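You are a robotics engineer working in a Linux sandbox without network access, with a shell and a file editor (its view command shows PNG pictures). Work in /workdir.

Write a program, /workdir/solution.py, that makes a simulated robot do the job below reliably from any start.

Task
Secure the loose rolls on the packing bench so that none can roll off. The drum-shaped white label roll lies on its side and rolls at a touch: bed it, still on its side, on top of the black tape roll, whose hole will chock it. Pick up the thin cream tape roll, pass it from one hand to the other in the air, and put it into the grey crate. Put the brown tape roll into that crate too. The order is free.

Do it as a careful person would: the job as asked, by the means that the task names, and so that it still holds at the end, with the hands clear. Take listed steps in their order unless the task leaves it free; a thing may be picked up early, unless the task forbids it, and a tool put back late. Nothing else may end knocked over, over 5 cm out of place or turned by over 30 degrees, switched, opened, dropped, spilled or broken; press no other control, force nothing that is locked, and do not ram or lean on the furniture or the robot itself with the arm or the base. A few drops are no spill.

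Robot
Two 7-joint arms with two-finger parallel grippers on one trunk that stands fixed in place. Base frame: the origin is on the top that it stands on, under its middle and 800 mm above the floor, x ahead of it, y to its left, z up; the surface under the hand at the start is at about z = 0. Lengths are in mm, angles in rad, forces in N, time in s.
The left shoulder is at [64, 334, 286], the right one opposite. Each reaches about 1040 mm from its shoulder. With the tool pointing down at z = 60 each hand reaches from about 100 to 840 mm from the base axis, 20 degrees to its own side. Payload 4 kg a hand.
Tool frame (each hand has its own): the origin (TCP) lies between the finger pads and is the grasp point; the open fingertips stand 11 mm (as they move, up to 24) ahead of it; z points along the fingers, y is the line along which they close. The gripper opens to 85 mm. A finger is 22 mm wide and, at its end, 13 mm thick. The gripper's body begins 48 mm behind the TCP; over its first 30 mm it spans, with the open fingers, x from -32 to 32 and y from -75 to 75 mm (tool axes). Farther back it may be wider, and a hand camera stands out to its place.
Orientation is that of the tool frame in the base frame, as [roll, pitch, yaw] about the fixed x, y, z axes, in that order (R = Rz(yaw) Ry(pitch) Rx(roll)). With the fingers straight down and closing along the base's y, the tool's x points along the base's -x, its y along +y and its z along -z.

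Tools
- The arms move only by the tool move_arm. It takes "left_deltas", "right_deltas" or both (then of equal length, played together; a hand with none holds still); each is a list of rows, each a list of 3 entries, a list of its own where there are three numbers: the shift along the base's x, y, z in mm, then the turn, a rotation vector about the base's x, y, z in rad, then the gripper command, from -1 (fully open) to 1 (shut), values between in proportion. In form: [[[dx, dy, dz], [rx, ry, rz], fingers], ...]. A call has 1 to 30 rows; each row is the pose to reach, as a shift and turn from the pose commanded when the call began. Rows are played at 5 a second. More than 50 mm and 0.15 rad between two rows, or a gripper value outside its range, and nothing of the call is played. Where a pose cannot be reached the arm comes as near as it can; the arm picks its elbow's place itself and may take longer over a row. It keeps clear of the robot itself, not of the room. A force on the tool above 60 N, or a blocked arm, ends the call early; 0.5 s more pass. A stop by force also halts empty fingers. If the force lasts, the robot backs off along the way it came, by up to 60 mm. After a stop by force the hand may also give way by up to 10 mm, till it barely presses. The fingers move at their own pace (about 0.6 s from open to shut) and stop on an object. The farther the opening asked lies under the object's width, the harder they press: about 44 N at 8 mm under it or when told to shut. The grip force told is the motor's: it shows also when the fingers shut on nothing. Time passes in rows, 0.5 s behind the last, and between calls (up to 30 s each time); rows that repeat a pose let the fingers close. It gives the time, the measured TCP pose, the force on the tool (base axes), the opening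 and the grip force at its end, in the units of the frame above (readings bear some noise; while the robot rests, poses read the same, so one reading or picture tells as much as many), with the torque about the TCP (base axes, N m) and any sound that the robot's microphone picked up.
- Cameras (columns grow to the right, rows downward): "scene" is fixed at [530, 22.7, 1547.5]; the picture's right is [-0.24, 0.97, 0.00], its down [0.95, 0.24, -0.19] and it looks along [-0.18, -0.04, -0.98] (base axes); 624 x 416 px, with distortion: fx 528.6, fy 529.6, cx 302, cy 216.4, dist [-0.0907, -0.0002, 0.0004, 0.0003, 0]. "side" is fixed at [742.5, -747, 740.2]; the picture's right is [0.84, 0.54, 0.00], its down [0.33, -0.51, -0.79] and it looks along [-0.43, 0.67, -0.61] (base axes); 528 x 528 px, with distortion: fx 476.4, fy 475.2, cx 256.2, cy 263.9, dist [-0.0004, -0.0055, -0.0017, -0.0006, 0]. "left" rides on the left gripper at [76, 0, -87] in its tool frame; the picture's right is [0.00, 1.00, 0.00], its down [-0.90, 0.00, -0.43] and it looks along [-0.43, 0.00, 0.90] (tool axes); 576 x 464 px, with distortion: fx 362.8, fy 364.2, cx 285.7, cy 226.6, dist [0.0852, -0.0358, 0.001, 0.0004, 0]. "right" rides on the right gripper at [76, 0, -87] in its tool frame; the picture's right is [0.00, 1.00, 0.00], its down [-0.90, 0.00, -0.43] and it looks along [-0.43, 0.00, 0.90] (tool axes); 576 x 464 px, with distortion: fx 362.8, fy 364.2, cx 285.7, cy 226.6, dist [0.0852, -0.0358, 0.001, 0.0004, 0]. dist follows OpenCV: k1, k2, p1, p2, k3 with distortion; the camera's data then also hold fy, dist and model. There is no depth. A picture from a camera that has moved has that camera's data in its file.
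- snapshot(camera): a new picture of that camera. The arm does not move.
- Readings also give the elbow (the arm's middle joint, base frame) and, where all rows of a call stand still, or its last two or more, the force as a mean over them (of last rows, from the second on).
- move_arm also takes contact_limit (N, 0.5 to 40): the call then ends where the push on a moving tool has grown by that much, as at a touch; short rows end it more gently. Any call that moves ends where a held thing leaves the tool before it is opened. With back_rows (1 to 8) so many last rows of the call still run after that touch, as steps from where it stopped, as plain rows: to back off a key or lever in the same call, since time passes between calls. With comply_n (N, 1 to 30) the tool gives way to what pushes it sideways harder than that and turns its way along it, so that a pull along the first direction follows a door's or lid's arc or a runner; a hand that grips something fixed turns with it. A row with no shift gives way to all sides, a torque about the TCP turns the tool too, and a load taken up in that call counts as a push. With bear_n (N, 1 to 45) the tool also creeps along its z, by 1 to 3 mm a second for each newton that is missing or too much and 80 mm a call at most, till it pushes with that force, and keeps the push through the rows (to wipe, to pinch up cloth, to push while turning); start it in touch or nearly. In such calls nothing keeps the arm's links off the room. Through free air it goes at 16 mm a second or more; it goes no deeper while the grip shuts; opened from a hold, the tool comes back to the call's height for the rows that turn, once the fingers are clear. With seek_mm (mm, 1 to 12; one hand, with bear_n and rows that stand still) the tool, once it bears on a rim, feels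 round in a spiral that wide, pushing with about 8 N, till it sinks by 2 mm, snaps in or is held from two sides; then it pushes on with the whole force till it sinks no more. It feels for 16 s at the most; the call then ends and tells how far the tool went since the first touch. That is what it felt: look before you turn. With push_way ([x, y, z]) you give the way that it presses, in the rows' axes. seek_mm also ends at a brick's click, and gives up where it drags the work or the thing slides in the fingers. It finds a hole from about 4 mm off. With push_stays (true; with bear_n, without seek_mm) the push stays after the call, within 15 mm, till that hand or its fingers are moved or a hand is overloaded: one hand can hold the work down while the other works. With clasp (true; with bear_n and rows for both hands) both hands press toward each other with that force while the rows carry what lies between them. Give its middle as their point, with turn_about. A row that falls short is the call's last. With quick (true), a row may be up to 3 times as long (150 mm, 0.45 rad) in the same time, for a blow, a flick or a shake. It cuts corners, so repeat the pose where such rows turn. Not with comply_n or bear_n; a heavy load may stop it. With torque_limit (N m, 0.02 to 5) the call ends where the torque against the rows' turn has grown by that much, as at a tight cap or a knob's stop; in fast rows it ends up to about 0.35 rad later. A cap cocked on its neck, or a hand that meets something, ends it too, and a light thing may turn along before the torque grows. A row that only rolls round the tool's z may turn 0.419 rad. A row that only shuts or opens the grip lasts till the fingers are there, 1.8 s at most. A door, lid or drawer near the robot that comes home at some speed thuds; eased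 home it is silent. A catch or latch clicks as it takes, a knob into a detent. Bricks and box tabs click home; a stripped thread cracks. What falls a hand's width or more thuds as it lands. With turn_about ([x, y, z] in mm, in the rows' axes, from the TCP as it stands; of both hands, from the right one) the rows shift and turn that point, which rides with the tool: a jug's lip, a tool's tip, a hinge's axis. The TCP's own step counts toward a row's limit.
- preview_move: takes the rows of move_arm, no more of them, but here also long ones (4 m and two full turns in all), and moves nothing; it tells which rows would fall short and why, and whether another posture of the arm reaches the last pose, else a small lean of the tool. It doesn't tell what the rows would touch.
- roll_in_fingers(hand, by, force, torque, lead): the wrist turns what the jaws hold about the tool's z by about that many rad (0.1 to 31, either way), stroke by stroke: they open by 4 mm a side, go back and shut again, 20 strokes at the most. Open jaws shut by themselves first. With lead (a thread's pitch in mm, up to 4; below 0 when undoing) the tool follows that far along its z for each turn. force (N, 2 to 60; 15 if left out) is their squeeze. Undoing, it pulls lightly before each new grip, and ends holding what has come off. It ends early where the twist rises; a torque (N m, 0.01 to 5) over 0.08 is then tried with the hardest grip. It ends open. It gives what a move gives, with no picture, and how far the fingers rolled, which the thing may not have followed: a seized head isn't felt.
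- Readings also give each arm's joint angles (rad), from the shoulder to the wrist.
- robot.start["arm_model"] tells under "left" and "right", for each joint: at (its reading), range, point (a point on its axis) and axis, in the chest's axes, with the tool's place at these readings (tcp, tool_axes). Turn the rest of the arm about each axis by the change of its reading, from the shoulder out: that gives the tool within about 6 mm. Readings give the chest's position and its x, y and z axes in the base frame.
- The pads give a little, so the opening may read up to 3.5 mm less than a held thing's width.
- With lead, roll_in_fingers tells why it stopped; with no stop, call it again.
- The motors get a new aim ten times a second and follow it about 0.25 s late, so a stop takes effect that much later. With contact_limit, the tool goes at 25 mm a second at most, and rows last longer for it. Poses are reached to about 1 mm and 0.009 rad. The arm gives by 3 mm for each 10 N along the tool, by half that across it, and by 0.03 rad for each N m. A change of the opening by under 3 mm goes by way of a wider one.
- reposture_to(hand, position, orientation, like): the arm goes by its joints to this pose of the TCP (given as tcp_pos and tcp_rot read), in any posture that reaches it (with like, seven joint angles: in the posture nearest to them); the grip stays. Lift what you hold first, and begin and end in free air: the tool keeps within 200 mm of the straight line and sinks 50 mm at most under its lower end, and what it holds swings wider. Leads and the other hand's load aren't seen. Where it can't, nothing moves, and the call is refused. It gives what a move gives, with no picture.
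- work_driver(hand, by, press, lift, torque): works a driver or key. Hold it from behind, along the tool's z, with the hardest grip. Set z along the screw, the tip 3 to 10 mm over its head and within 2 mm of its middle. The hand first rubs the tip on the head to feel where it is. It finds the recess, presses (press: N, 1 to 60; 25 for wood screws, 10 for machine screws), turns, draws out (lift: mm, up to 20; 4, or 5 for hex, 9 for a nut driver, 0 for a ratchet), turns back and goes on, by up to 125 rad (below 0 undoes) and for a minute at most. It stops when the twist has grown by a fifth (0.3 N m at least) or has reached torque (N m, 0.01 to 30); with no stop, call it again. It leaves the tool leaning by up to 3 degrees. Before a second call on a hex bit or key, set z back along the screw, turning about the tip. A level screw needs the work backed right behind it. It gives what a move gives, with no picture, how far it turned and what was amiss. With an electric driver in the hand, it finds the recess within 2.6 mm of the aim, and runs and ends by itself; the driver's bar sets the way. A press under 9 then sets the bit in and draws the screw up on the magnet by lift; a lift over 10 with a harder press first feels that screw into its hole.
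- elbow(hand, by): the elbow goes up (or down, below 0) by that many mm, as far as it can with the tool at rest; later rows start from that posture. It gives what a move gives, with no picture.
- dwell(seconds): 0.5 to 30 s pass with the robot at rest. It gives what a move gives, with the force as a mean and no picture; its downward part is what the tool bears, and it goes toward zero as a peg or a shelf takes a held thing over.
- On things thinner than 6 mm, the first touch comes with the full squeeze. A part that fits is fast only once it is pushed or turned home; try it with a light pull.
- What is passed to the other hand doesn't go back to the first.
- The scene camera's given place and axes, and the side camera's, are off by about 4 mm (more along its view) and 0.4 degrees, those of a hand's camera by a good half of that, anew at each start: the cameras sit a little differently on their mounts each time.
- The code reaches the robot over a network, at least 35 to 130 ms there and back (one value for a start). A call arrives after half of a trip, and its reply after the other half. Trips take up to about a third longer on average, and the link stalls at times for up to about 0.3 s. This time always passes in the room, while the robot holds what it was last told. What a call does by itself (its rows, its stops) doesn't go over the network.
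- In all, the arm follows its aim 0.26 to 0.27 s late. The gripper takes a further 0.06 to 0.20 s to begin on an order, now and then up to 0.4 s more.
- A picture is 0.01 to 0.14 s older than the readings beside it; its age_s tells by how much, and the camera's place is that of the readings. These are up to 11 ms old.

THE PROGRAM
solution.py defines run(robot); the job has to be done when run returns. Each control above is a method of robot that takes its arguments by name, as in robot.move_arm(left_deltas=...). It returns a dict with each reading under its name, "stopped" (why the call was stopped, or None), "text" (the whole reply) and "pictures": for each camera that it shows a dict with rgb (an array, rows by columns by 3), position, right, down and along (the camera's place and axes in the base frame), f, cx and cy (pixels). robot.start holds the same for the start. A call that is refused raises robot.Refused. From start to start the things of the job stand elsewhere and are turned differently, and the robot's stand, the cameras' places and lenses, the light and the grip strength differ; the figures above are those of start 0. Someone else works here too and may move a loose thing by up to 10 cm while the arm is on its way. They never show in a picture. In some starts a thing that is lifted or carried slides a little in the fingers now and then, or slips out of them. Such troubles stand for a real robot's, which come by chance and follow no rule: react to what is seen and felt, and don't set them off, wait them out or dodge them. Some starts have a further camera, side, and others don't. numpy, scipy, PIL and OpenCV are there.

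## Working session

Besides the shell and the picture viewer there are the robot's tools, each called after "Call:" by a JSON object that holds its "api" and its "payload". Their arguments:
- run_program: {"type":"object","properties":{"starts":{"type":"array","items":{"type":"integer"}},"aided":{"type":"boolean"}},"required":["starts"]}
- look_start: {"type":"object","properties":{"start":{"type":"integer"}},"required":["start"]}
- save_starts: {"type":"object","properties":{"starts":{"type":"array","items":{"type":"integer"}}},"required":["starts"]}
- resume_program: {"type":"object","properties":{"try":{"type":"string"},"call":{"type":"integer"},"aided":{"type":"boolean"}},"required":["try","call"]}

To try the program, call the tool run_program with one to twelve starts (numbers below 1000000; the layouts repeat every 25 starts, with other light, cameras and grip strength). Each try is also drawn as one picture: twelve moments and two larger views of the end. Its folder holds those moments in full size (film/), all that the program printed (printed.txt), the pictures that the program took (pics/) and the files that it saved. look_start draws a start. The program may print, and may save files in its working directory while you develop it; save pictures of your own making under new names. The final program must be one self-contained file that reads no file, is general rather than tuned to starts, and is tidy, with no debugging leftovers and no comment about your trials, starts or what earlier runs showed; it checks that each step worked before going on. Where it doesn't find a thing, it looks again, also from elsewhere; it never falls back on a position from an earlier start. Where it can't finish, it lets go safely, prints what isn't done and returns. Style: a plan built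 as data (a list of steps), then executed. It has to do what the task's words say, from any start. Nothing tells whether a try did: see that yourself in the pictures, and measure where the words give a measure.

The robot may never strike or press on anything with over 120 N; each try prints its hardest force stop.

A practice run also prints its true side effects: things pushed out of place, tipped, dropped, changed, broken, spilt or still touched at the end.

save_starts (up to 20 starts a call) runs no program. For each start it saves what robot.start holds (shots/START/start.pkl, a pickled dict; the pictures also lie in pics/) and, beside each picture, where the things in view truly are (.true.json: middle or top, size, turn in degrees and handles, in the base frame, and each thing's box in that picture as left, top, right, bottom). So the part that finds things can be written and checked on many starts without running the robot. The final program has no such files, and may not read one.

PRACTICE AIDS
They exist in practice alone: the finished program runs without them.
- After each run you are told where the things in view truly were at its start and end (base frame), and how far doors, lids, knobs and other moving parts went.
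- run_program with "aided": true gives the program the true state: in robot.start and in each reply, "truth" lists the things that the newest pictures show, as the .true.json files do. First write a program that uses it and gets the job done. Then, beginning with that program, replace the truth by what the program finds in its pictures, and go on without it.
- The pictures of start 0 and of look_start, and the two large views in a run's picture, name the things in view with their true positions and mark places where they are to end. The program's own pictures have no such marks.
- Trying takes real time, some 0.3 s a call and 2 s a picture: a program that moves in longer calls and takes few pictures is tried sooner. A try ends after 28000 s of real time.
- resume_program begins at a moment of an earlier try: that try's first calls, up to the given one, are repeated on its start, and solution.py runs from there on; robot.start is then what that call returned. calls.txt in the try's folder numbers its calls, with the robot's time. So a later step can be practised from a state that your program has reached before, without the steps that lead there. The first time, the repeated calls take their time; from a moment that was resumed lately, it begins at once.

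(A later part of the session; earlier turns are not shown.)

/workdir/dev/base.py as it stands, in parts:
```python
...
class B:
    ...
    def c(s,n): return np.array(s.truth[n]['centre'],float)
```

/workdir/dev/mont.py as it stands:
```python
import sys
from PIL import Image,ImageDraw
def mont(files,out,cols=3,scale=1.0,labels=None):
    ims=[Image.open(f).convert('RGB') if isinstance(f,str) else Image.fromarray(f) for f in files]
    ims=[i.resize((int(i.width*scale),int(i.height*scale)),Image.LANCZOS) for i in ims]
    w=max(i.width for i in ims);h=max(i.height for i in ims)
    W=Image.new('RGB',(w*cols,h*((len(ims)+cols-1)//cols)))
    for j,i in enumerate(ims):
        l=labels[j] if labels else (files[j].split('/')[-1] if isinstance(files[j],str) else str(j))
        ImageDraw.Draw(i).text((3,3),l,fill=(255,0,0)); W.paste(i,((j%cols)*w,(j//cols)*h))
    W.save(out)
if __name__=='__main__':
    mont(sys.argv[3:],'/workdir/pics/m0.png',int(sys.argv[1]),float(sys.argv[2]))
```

```bash
cd /workdir; grep -E 'TRUTH|^post|^down|^off' runs/004_start15/printed.txt | cut -c1-230 | sed 's/ q \[.*\] stop/ stop/' | cut -c1-190; cd runs/004_start15; python3 - <<'E'
import glob,pickle,sys
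sys.path.insert(0,'/workdir/dev')
from mont import mont
fs=sorted(glob.glob('snap*pkl'))
sel=[f for f in fs if 'later' in f]+[f for f in fs if 'label' in f and 'label3' not in f]+[f for f in fs if 'side' in f][:3]
ims=[list(pickle.load(open(f,'rb'))['pictures'].values())[0]['rgb'] for f in sel]
ims=[i[130:480,150:500] if 'side' in f else i for i,f in zip(ims,sel)]
mont(ims,'/workdir/pics/m0.png',4,0.75,sel)
E
```

```text
post left 8.0 [-0.01 -0.17 -0.    1.65 -0.    1.66  0.01] [-0.014, -0.176, -0.009, 1.653, 0.0, 1.662, 0.003] [300.3, 330.2, 420.1] [300, 330, 420] None chest axes: [[1.0, 0.0, 0.0], [0.0, 1.
post right 21.2 [ 0.23  0.08  0.    1.47  0.    1.58 -1.62] [0.269, 0.086, 0.047, 1.471, -0.005, 1.587, -1.618] [400.6, -250.0, 399.9] [400, -250, 400] None chest axes: [[1.0, 0.0, 0.0], [0.
down right t 28.4 at [ 377.9 -193.4   38.4] err [-0.1 -0.4  0.4] [ 0.13 -0.07  0.02] open 85.4 gf 0.1 F [-0.4, -0.6, 0.7] stop None []
TRUTH label3 [378.0, -193.0, 40.0] -80.0 3 [-2.0, 82.0] [519.0, -130.0, 24.0]
TRUTH label4 [376.0, -193.0, 131.0] -80.0 4 [88.0, 174.0] [519.0, -130.0, 24.0]
off [-1.17  0.31 -0.9 ]
down right t 35.8 at [ 519.6 -132.    86.8] err [ 0.29 -0.83 16.8 ] [-0.    0.09  0.27] open 79.5 gf 41.6 F [-0.1, 0.3, -2.5] stop stopped in row 5 (right hand): the force on th
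TRUTH down [520.0, -131.0, 88.0] -90.0 4 [45.0, 130.0] [519.0, -130.0, 24.0]
TRUTH open [520.0, -131.0, 88.0] -90.0 3 [46.0, 130.0] [519.0, -130.0, 24.0]
TRUTH after0_0 [520.0, -131.0, 88.0] -90.0 3 [46.0, 130.0] [519.0, -130.0, 24.0]
TRUTH later0_0 [520.0, -131.0, 88.0] -90.0 3 [46.0, 130.0] [519.0, -130.0, 24.0]
down right t 54.9 at [ 520.  -130.9   85.4] err [ 0.   0.1 -0.6] [-0.    0.09  0.27] open 85.1 gf 0.1 F [0.4, -1.0, 0.3] stop None []
TRUTH held [521.0, -131.0, 120.0] -91.0 3 [78.0, 162.0] [519.0, -130.0, 24.0]
off [-0.  -0.3 -2.8]
down right t 61.4 at [ 519.1 -141.8   85.5] err [ 0.4  0.2 15.5] [-0.    0.32  0.1 ] open 79.6 gf 41.6 F [0.1, 0.2, -2.9] stop stopped in row 6 (right hand): the force on the t
TRUTH down [519.0, -142.0, 88.0] -90.0 3 [46.0, 130.0] [520.0, -130.0, 24.0]
TRUTH open [519.0, -140.0, 86.0] -91.0 5 [42.0, 131.0] [519.0, -129.0, 24.0]
TRUTH after12_0 [519.0, -140.0, 86.0] -91.0 5 [42.0, 131.0] [519.0, -129.0, 24.0]
TRUTH later12_0 [519.0, -140.0, 86.0] -91.0 5 [42.0, 131.0] [519.0, -129.0, 24.0]
down right t 80.5 at [ 519.2 -140.9   83.1] err [ 0.2 -0.9 -0.9] [-0.46 -0.03  0.1 ] open 85.2 gf 0.1 F [0.2, -0.5, 0.5] stop None []
TRUTH held [519.0, -138.0, 118.0] -90.0 5 [74.0, 163.0] [519.0, -129.0, 24.0]
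off [-1.2 -0.5 -2.4]
down right t 86.9 at [ 518.3 -147.8   84.4] err [-0.2 -0.6 14.4] [ 0.    0.09 -0.01] open 79.5 gf 41.5 F [-1.1, -0.2, -2.3] stop stopped in row 6 (right hand): the force on the
TRUTH down [518.0, -147.0, 87.0] -90.0 5 [42.0, 132.0] [519.0, -129.0, 24.0]
TRUTH open [519.0, -142.0, 84.0] -91.0 11 [34.0, 134.0] [519.0, -128.0, 24.0]
TRUTH after16_0 [519.0, -142.0, 84.0] -91.0 11 [34.0, 134.0] [519.0, -128.0, 24.0]
TRUTH later16_0 [519.0, -142.0, 84.0] -91.0 11 [34.0, 134.0] [519.0, -128.0, 24.0]
down right t 106.0 at [ 518.8 -142.2   82.2] err [-0.2 -0.2  0.2] [ 0.    0.09 -0.01] open 85.1 gf 0.0 F [-0.7, 0.1, 0.8] stop None []
TRUTH held [519.0, -143.0, 115.0] -91.0 11 [65.0, 165.0] [519.0, -128.0, 24.0]
off [ 0.1 -0.1 -1.3]
down right t 112.4 at [ 518.9 -149.4   83.9] err [ 0.   0.5 13.9] [ 0.    0.03 -0.01] open 79.3 gf 41.5 F [0.7, -0.7, -3.0] stop stopped in row 6 (right hand): the force on the
TRUTH down [519.0, -150.0, 85.0] -91.0 11 [35.0, 136.0] [519.0, -128.0, 24.0]
TRUTH open [519.0, -146.0, 84.0] -91.0 16 [30.0, 137.0] [519.0, -128.0, 24.0]
TRUTH after20_0 [519.0, -146.0, 84.0] -91.0 16 [30.0, 137.0] [519.0, -128.0, 24.0]
TRUTH later20_0 [519.0, -146.0, 84.0] -91.0 16 [30.0, 137.0] [519.0, -128.0, 24.0]
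down right t 131.6 at [ 518.7 -146.9   81.8] err [-0.3 -0.9 -0.2] [ 0.    0.09 -0.01] open 85.4 gf 0.0 F [0.2, -0.4, -0.5] stop None []
TRUTH held [519.0, -144.0, 115.0] -91.0 17 [62.0, 169.0] [519.0, -128.0, 24.0]
off [-1.6 -0.1 -1.8]
down right t 137.9 at [ 513.5 -145.8   84.7] err [ 0.6 -0.2 14.7] [-0.23  0.32 -0.01] open 79.8 gf 42.2 F [1.0, 0.5, -4.0] stop stopped in row 6 (right hand): the force on the t
TRUTH down [514.0, -145.0, 87.0] -91.0 17 [32.0, 141.0] [515.0, -125.0, 24.0]
TRUTH open [515.0, -143.0, 84.0] -90.0 18 [28.0, 139.0] [514.0, -125.0, 24.0]
TRUTH after14_6 [515.0, -143.0, 84.0] -90.0 18 [28.0, 139.0] [514.0, -125.0, 24.0]
TRUTH later14_6 [515.0, -143.0, 84.0] -90.0 18 [28.0, 139.0] [514.0, -125.0, 24.0]
down right t 157.0 at [ 515.2 -143.2   82.7] err [ 0.2 -0.2  0.7] [-0.17  0.26 -0.01] open 85.0 gf 0.0 F [0.1, 0.3, 0.8] stop None []
TRUTH held [516.0, -143.0, 115.0] -90.0 18 [60.0, 170.0] [515.0, -125.0, 24.0]
off [ 0.6  0.  -0.5]
down right t 163.7 at [ 510.8 -129.6   92.6] err [-0.2 -0.2 22.6] [ 0.23 -0.26 -0.01] open 79.5 gf 41.6 F [-0.5, 0.6, -3.3] stop stopped in row 4 (right hand): the force on the
TRUTH down [511.0, -130.0, 93.0] -90.0 18 [39.0, 148.0] [514.0, -123.0, 24.0]
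TRUTH open [513.0, -134.0, 84.0] -90.0 13 [32.0, 137.0] [513.0, -120.0, 24.0]
TRUTH after0_8 [513.0, -134.0, 84.0] -91.0 13 [32.0, 137.0] [513.0, -120.0, 24.0]
TRUTH later0_8 [513.0, -134.0, 84.0] -91.0 13 [32.0, 137.0] [513.0, -120.0, 24.0]
down right t 184.2 at [ 512.3 -134.7   81.1] err [-0.7 -0.7 -0.9] [-0.11  0.21 -0.01] open 84.8 gf 0.0 F [-0.3, 0.4, -0.6] stop None []
TRUTH held [513.0, -133.0, 117.0] -91.0 13 [64.0, 170.0] [512.0, -120.0, 24.0]
```

View /workdir/pics/m0.png

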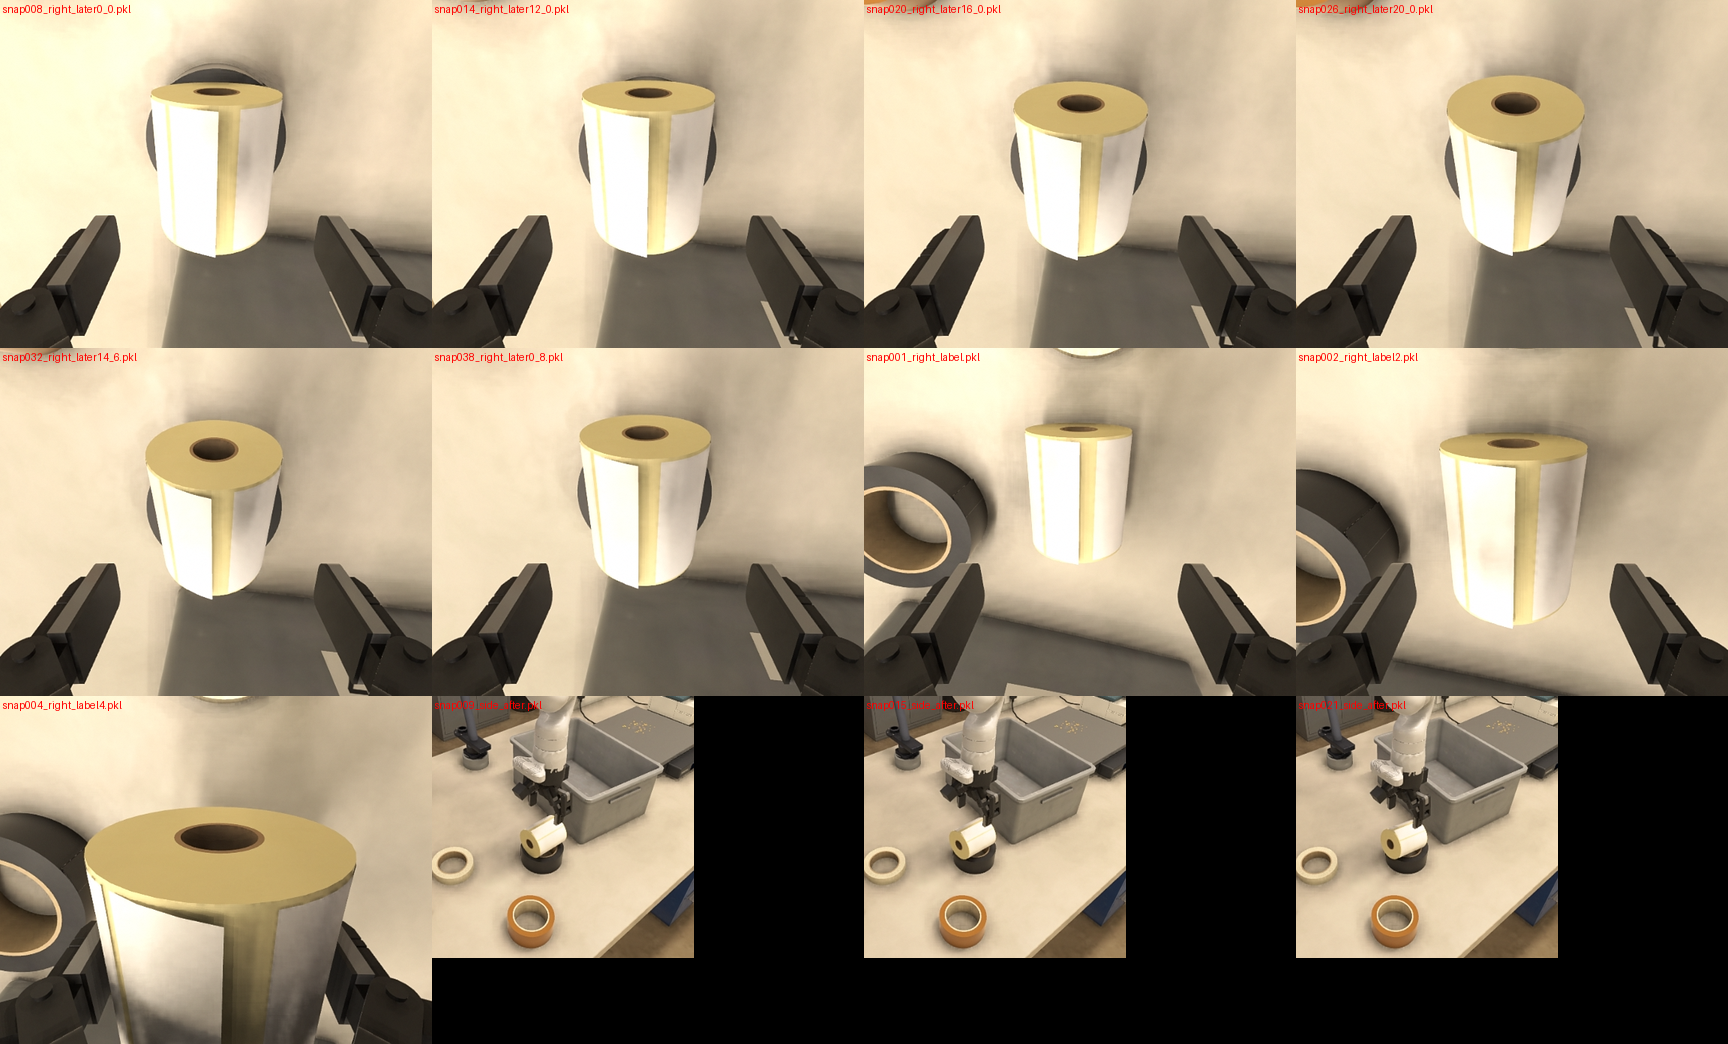

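```bash
cd /workdir
cat > dev/util.py <<'E'
import pickle,json,glob,os,numpy as np,cv2
np.set_printoptions(precision=2, suppress=True, linewidth=160)
def load(i):
    s=pickle.load(open(f'/workdir/shots/{i}/start.pkl','rb')); th={}
    for f in glob.glob(f'/workdir/shots/{i}/pics/*.true.json'):
        for t in json.load(open(f))['things']: th[t['name']]=t
    return s,th
def proj(p,P):
    d=np.asarray(P,float)-p['position']; z=d@p['along']; x=d@p['right']/z; y=d@p['down']/z
    k1,k2,p1,p2,k3=p['dist']; r=x*x+y*y; g=1+k1*r+k2*r*r+k3*r**3
    return np.stack([p['f']*(x*g+2*p1*x*y+p2*(r+2*x*x))+p['cx'],p['fy']*(y*g+p1*(r+2*y*y)+2*p2*x*y)+p['cy']],-1)
def ortho(p,c,yaw,z,W,H,res=1.0):
    u,v=np.meshgrid(np.arange(-W,W+res/2,res),np.arange(-H,H+res/2,res)); ca,sa=np.cos(yaw),np.sin(yaw)
    P=np.stack([c[0]+ca*u-sa*v,c[1]+sa*u+ca*v,np.full_like(u,z)],-1); m=proj(p,P).astype(np.float32)
    return cv2.remap(p['rgb'],m[...,0],m[...,1],cv2.INTER_LINEAR)
E
cd dev; python3 - <<'E'
from util import *
from mont import mont
ims=[]
for z in (180,4.5):
    L=[]
    for i in range(40):
        s,th=load(i); t=th['weighing tote']; L.append(ortho(s['pictures']['scene'],t['centre'],np.radians(t['yaw']),z,260,200))
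    im=np.median(L,0).astype(np.uint8); ims.append(im)
for i,z in ((5,180),(5,4.5),(18,180),(18,4.5)):
    s,th=load(i); t=th['weighing tote']; ims.append(ortho(s['pictures']['left'],t['centre'],np.radians(t['yaw']),z,260,200))
for k,im in enumerate(ims):
    a,b=((200,150),(170,120))[k%2]
    for sx in(-1,1):
        for sy in (-1,1): cv2.drawMarker(im,(260+sx*a,200+sy*b),(255,0,0),cv2.MARKER_CROSS,15)
mont(ims,'/workdir/pics/m0.png',2)
# radial profiles
for f,name,z in (('snap001_right_cream.pkl','masking tape',25),('snap012_right_brown.pkl','parcel tape roll',48),('snap024_right_after.pkl','duct tape',48)):
    r=pickle.load(open('/workdir/runs/003_start0/'+f,'rb')); t=[x for x in r['truth'] if x['name']==name][0]; p=r['pictures']['right']
    im=ortho(p,t['centre'],0,z,70,70,0.25).astype(np.float32)
    g=np.hypot(cv2.Sobel(im,-1,1,0),cv2.Sobel(im,-1,0,1)).sum(-1)
    best=None
    for dx in np.arange(-16,17):
        for dy in np.arange(-16,17):
            pol=cv2.warpPolar(g,(280,90),(280.+dx,280.+dy),280,cv2.INTER_LINEAR).mean(0)
            if best is None or (pol[120:]**2).sum()>best[0]: best=((pol[120:]**2).sum(),dx,dy,pol)
    pol=best[3]; print(name,best[1]/4,best[2]/4,[(k/4,int(pol[k])) for k in range(100,275) if pol[k]==pol[k-4:k+5].max() and pol[k]>30])
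E
```

```text
masking tape 0.0 1.5 [(25.5, 50), (30.25, 44), (31.75, 44), (33.5, 45), (38.0, 358), (41.25, 228), (56.25, 298)]
parcel tape roll -4.0 -4.0 [(26.75, 38), (28.5, 38), (31.5, 69), (34.5, 97), (36.75, 93), (40.25, 99), (44.75, 139), (46.75, 120), (52.75, 55), (59.75, 74), (66.75, 2502984804281308688678912)]
duct tape -1.75 0.25 [(27.75, 34), (29.5, 32), (32.75, 31), (38.0, 326), (41.25, 349), (57.5, 250)]<stdin>:25: RuntimeWarning: overflow encountered in square
```

View /workdir/pics/m0.png

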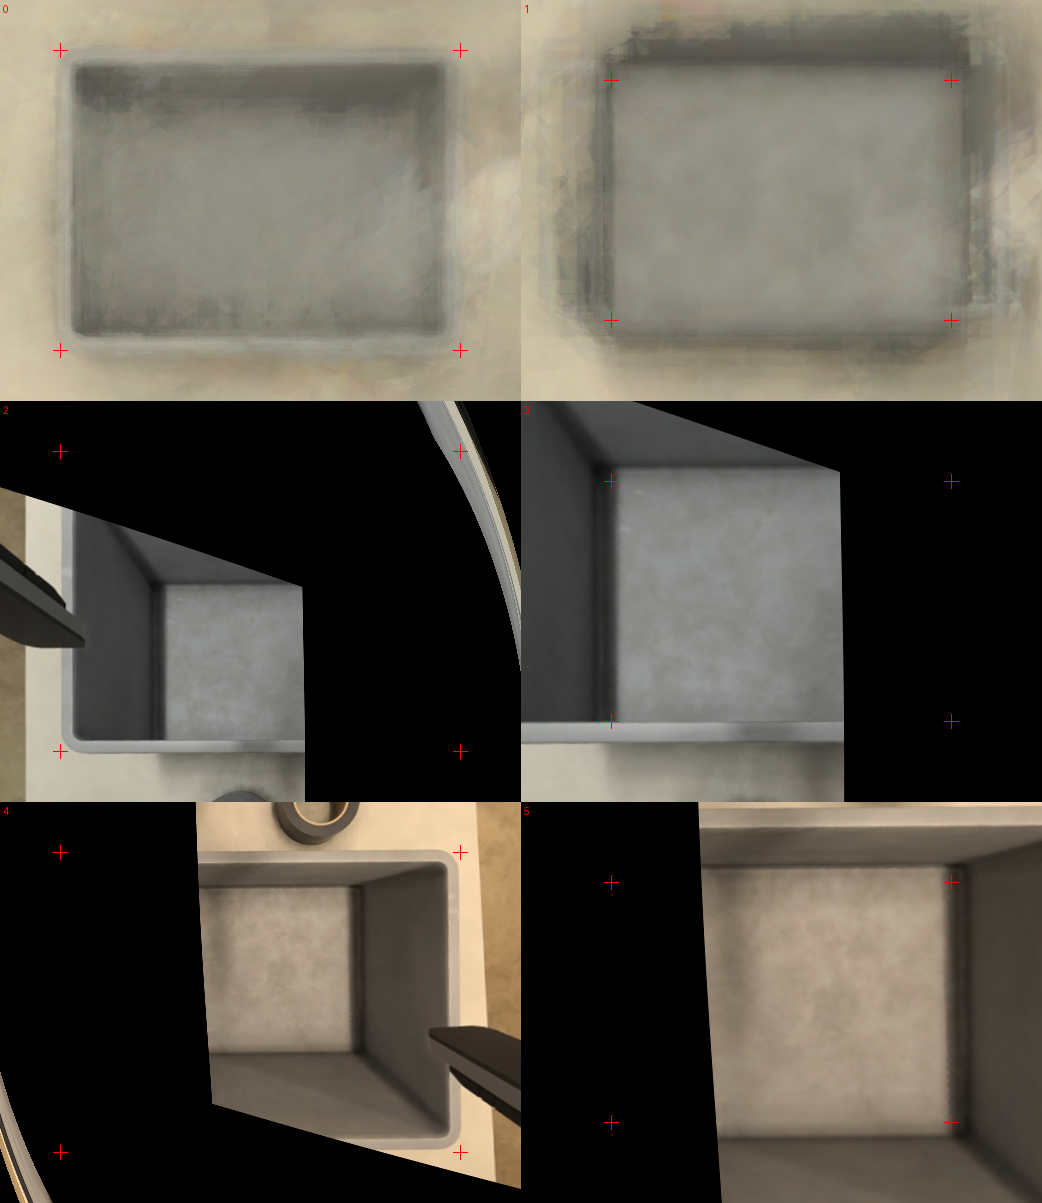

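```bash
cd /workdir/dev; python3 - <<'E'
from util import *
import collections
D=collections.defaultdict(list)
def samp(p,P):
    m=proj(p,P); h,w,_=p['rgb'].shape
    ok=(m[:,0]>1)&(m[:,0]<w-2)&(m[:,1]>1)&(m[:,1]<(h-2 if w>600 else 280))
    if ok.mean()<.9: return None
    m=m[ok].round().astype(int); return np.median(p['rgb'][m[:,1],m[:,0]].astype(float),0)
t=np.linspace(0,2*np.pi,40); U=np.c_[np.cos(t),np.sin(t),0*t]
for i in range(40):
    s,th=load(i)
    for cam in('right','scene'):
        p=s['pictures'][cam]; g=np.mgrid[150:750:20,-480:0:20].reshape(2,-1).T; G=np.c_[g,0*g[:,0]]
        m=proj(p,G).round().astype(int); h,w,_=p['rgb'].shape; m=m[(m[:,0]>=0)&(m[:,0]<w)&(m[:,1]>=0)&(m[:,1]<h)]
        W=np.median(p['rgb'][m[:,1],m[:,0]].astype(float),0)
        D[cam,'bench'].append([np.log(W[0]/W[1]),np.log(W[1]/W[2]),W[1]/255])
        def add(n,v):
            if v is not None: v=np.log(v/W); D[cam,n].append([v[0]-v[1],v[1]-v[2],v[1]])
        for n,r,z in(('masking tape',49,25),('duct tape',49,48),('parcel tape roll',47,48)):
            if n in th: add(n,samp(p,np.array(th[n]['centre'])*[1,1,0]+U*r+[0,0,z]))
        if 'label roll' in th: add('label',samp(p,np.array(th['label roll']['centre'])+U*25+[0,0,33]))
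        if 'right box flap' in th:
            x=th['right box flap']['centre'][0]; add('carton',samp(p,np.array([[x+a,-557,z] for a in range(60,160,10) for z in range(10,100,10)])))
        add('floor',samp(p,np.array([[a,b,-800] for a in range(1250,1400,30) for b in range(-400,-100,30)])))
        c=np.array(th['weighing tote']['centre']); add('crate',samp(p,c+U*60+[0,0,-85]))
for k in sorted(D):
    v=np.array(D[k]); print(k,len(v),' | '.join(str(np.percentile(v[:,j],[0,10,50,90,100])) for j in range(3)))
# label details
r=pickle.load(open('/workdir/runs/004_start15/snap004_right_label4.pkl','rb')); p=r['pictures']['right']
print(p['rgb'][180,200],p['rgb'][230,290],p['rgb'][100,200])
E
```

```text
('right', 'bench') 40 [-0.02  0.04  0.07  0.12  0.19] | [0.11 0.13 0.17 0.2  0.25] | [0.61 0.69 0.75 0.85 0.91]
('right', 'carton') 35 [0.17 0.18 0.2  0.21 0.25] | [0.21 0.25 0.26 0.28 0.3 ] | [-0.77 -0.55 -0.51 -0.46 -0.35]
('right', 'crate') 6 [-0.04 -0.04 -0.04 -0.04 -0.04] | [-0.09 -0.09 -0.08 -0.07 -0.07] | [-0.36 -0.34 -0.28 -0.25 -0.25]
('right', 'duct tape') 29 [-0.04 -0.04 -0.03 -0.02 -0.01] | [-0.09 -0.08 -0.07 -0.06 -0.04] | [-0.95 -0.87 -0.75 -0.71 -0.67]
('right', 'label') 25 [-0.07 -0.06 -0.04 -0.02  0.  ] | [-0.16 -0.1  -0.07 -0.05 -0.01] | [0.09 0.12 0.18 0.23 0.25]
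('right', 'masking tape') 39 [-0.11 -0.06 -0.02 -0.    0.  ] | [-0.06 -0.02  0.03  0.04  0.05] | [0.09 0.13 0.17 0.22 0.25]
('right', 'parcel tape roll') 3 [0.35 0.35 0.35 0.35 0.35] | [0.65 0.66 0.68 0.68 0.68] | [-0.54 -0.53 -0.48 -0.45 -0.44]
('scene', 'bench') 40 [0.03 0.04 0.06 0.1  0.13] | [0.11 0.14 0.16 0.2  0.22] | [0.57 0.63 0.73 0.79 0.82]
('scene', 'carton') 38 [-0.05  0.    0.18  0.2   0.2 ] | [-0.1  -0.07  0.25  0.27  0.28] | [-0.56 -0.52 -0.47 -0.29  0.26]
('scene', 'crate') 40 [-0.05 -0.05 -0.04 -0.03 -0.03] | [-0.1  -0.09 -0.08 -0.07 -0.06] | [-0.41 -0.31 -0.26 -0.19  0.03]
('scene', 'duct tape') 40 [-0.04 -0.03 -0.02  0.02  0.04] | [-0.1  -0.08 -0.04  0.02  0.04] | [-1.04 -0.88 -0.7  -0.43  0.07]
('scene', 'floor') 14 [-0.01  0.06  0.07  0.08  0.09] | [0.   0.14 0.17 0.18 0.2 ] | [-0.44 -0.38 -0.24 -0.19  0.12]
('scene', 'label') 40 [-0.1  -0.05 -0.03 -0.02 -0.01] | [-0.1  -0.06 -0.04 -0.    0.08] | [0.08 0.13 0.19 0.25 0.28]
('scene', 'masking tape') 40 [-0.09 -0.03 -0.    0.02  0.03] | [-0.02  0.01  0.04  0.06  0.07] | [-0.39 -0.1   0.12  0.22  0.24]
('scene', 'parcel tape roll') 40 [0.   0.06 0.19 0.32 0.35] | [-0.03  0.07  0.24  0.57  0.64] | [-0.55 -0.47 -0.33 -0.13  0.08]
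[205 177 112] [203 174 109] [253 233 200]
```

```bash
cd /workdir/dev; python3 - <<'E'
from util import *
for d,P in(('003_start0',[[330,-200,0],[480,-420,0],[560,-190,0]]),('004_start15',[[460,-240,0],[300,-250,0],[600,-200,0]])):
  for f in sorted(glob.glob(f'/workdir/runs/{d}/snap*right*.pkl'))[:12]:
    p=pickle.load(open(f,'rb'))['pictures']['right']; m=proj(p,np.array(P,float)).round().astype(int)
    print(f[-24:],p['position'],p['rgb'].mean((0,1)).round(),[p['rgb'][v-2:v+3,u-2:u+3].mean((0,1)).round() if 3<u<570 and 3<v<460 else None for u,v in m])
E
```

```text
/snap001_right_cream.pkl [ 326.1 -323.4  269.9] [192. 178. 146.] [array([212., 200., 167.]), array([255., 240., 199.]), array([59., 53., 40.])]
t0/snap002_right_pre.pkl [ 325.8 -273.1  175.5] [172. 159. 129.] [array([212., 198., 165.]), array([252., 236., 195.]), array([62., 57., 46.])]
0/snap003_right_held.pkl [ 326.9 -275.   413.9] [170. 157. 127.] [array([211., 198., 166.]), array([174., 162., 125.]), array([240., 227., 193.])]
rt0/snap005_right_ho.pkl [391.8 -41.6 384.4] [160. 149. 121.] [None, None, None]
/snap012_right_brown.pkl [ 492.6 -314.   281.5] [190. 175. 141.] [None, array([231., 215., 177.]), array([232., 219., 188.])]
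/snap013_right_heldb.pkl [ 493.5 -269.1  356.4] [184. 168. 133.] [None, array([243., 226., 187.]), array([255., 252., 218.])]
snap014_right_crateb.pkl [441.4  -0.1 355.7] [136. 122.  98.] [None, None, array([173., 114.,  55.])]
snap015_right_crate2.pkl [432.8  17.6 331.4] [141. 129. 105.] [None, None, array([196., 134.,  65.])]
/snap016_right_label.pkl [ 195.6 -337.   255.8] [188. 178. 150.] [array([245., 231., 193.]), None, None]
snap017_right_label2.pkl [ 194.7 -336.2  230.5] [189. 179. 150.] [array([73., 67., 52.]), None, None]
snap018_right_label3.pkl [ 194.8 -336.   229.6] [194. 185. 155.] [array([63., 57., 44.]), None, None]
snap019_right_label4.pkl [ 194.7 -336.2  228.4] [179. 168. 140.] [array([233., 219., 183.]), None, None]
/snap001_right_label.pkl [ 391.2 -267.3  256.7] [178. 164. 140.] [array([255., 252., 219.]), array([189., 171., 143.]), None]
snap002_right_label2.pkl [ 392.1 -266.7  196.4] [177. 163. 137.] [array([255., 246., 213.]), array([170., 153., 126.]), None]
snap003_right_label3.pkl [ 391.2 -268.1  125. ] [179. 163. 133.] [array([255., 245., 211.]), array([170., 154., 126.]), None]
snap004_right_label4.pkl [ 390.2 -267.8  216.7] [168. 152. 124.] [array([255., 239., 207.]), array([178., 161., 132.]), None]
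5/snap005_right_down.pkl [ 520.4 -207.3  173.3] [171. 155. 126.] [None, None, array([251., 231., 199.])]
5/snap006_right_open.pkl [ 520.1 -207.3  173.6] [170. 154. 126.] [None, None, array([249., 230., 198.])]
ap007_right_after0_0.pkl [ 520.4 -207.1  263.3] [184. 169. 144.] [None, None, array([255., 237., 204.])]
ap008_right_later0_0.pkl [ 520.3 -207.2  263. ] [197. 186. 160.] [None, None, array([255., 255., 228.])]
5/snap010_right_held.pkl [ 520.9 -206.4  204.3] [173. 157. 128.] [None, None, array([253., 235., 202.])]
5/snap011_right_down.pkl [ 519.8 -217.3  172.2] [186. 170. 139.] [None, None, array([255., 245., 211.])]
5/snap012_right_open.pkl [ 519.9 -217.3  172.4] [193. 178. 145.] [None, None, array([255., 255., 224.])]
p013_right_after12_0.pkl [ 517.9 -216.4  262.4] [206. 197. 172.] [array([235., 213., 182.]), None, array([255., 255., 242.])]
```

```bash
cd /workdir/dev; python3 - <<'E'
from util import *
from mont import mont
from scipy.spatial.transform import Rotation as Rot
ims=[]
for i in (0,5):
    s,th=load(i); p=s['pictures']['right']; R=Rot.from_euler('xyz',s['right_tcp_rot']).as_matrix(); t=np.array(s['right_tcp_pos'])
    print(R.T@(p['position']-t), R.T@p['along'])
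    im=(255*(p['rgb']/255.)**.5).astype(np.uint8); im=cv2.resize(im[270:464,0:200],None,fx=4,fy=4,interpolation=cv2.INTER_CUBIC)
    for x in(-11,11):
        for y in(-42.5,-49,-55.5):
            for z in(11,-26):
                u=proj(p,t+R@[x,y,z]); cv2.circle(im,(int((u[0]+.5)*4),int((u[1]-270+.5)*4)),3,(255,0,0),-1)
    ims.append(im)
mont(ims,'/workdir/pics/m0.png',2)
E
```

```text
[ 76.2    0.39 -86.3 ] [-0.43  0.    0.9 ]
[ 76.     0.21 -86.9 ] [-0.43 -0.    0.9 ]
```

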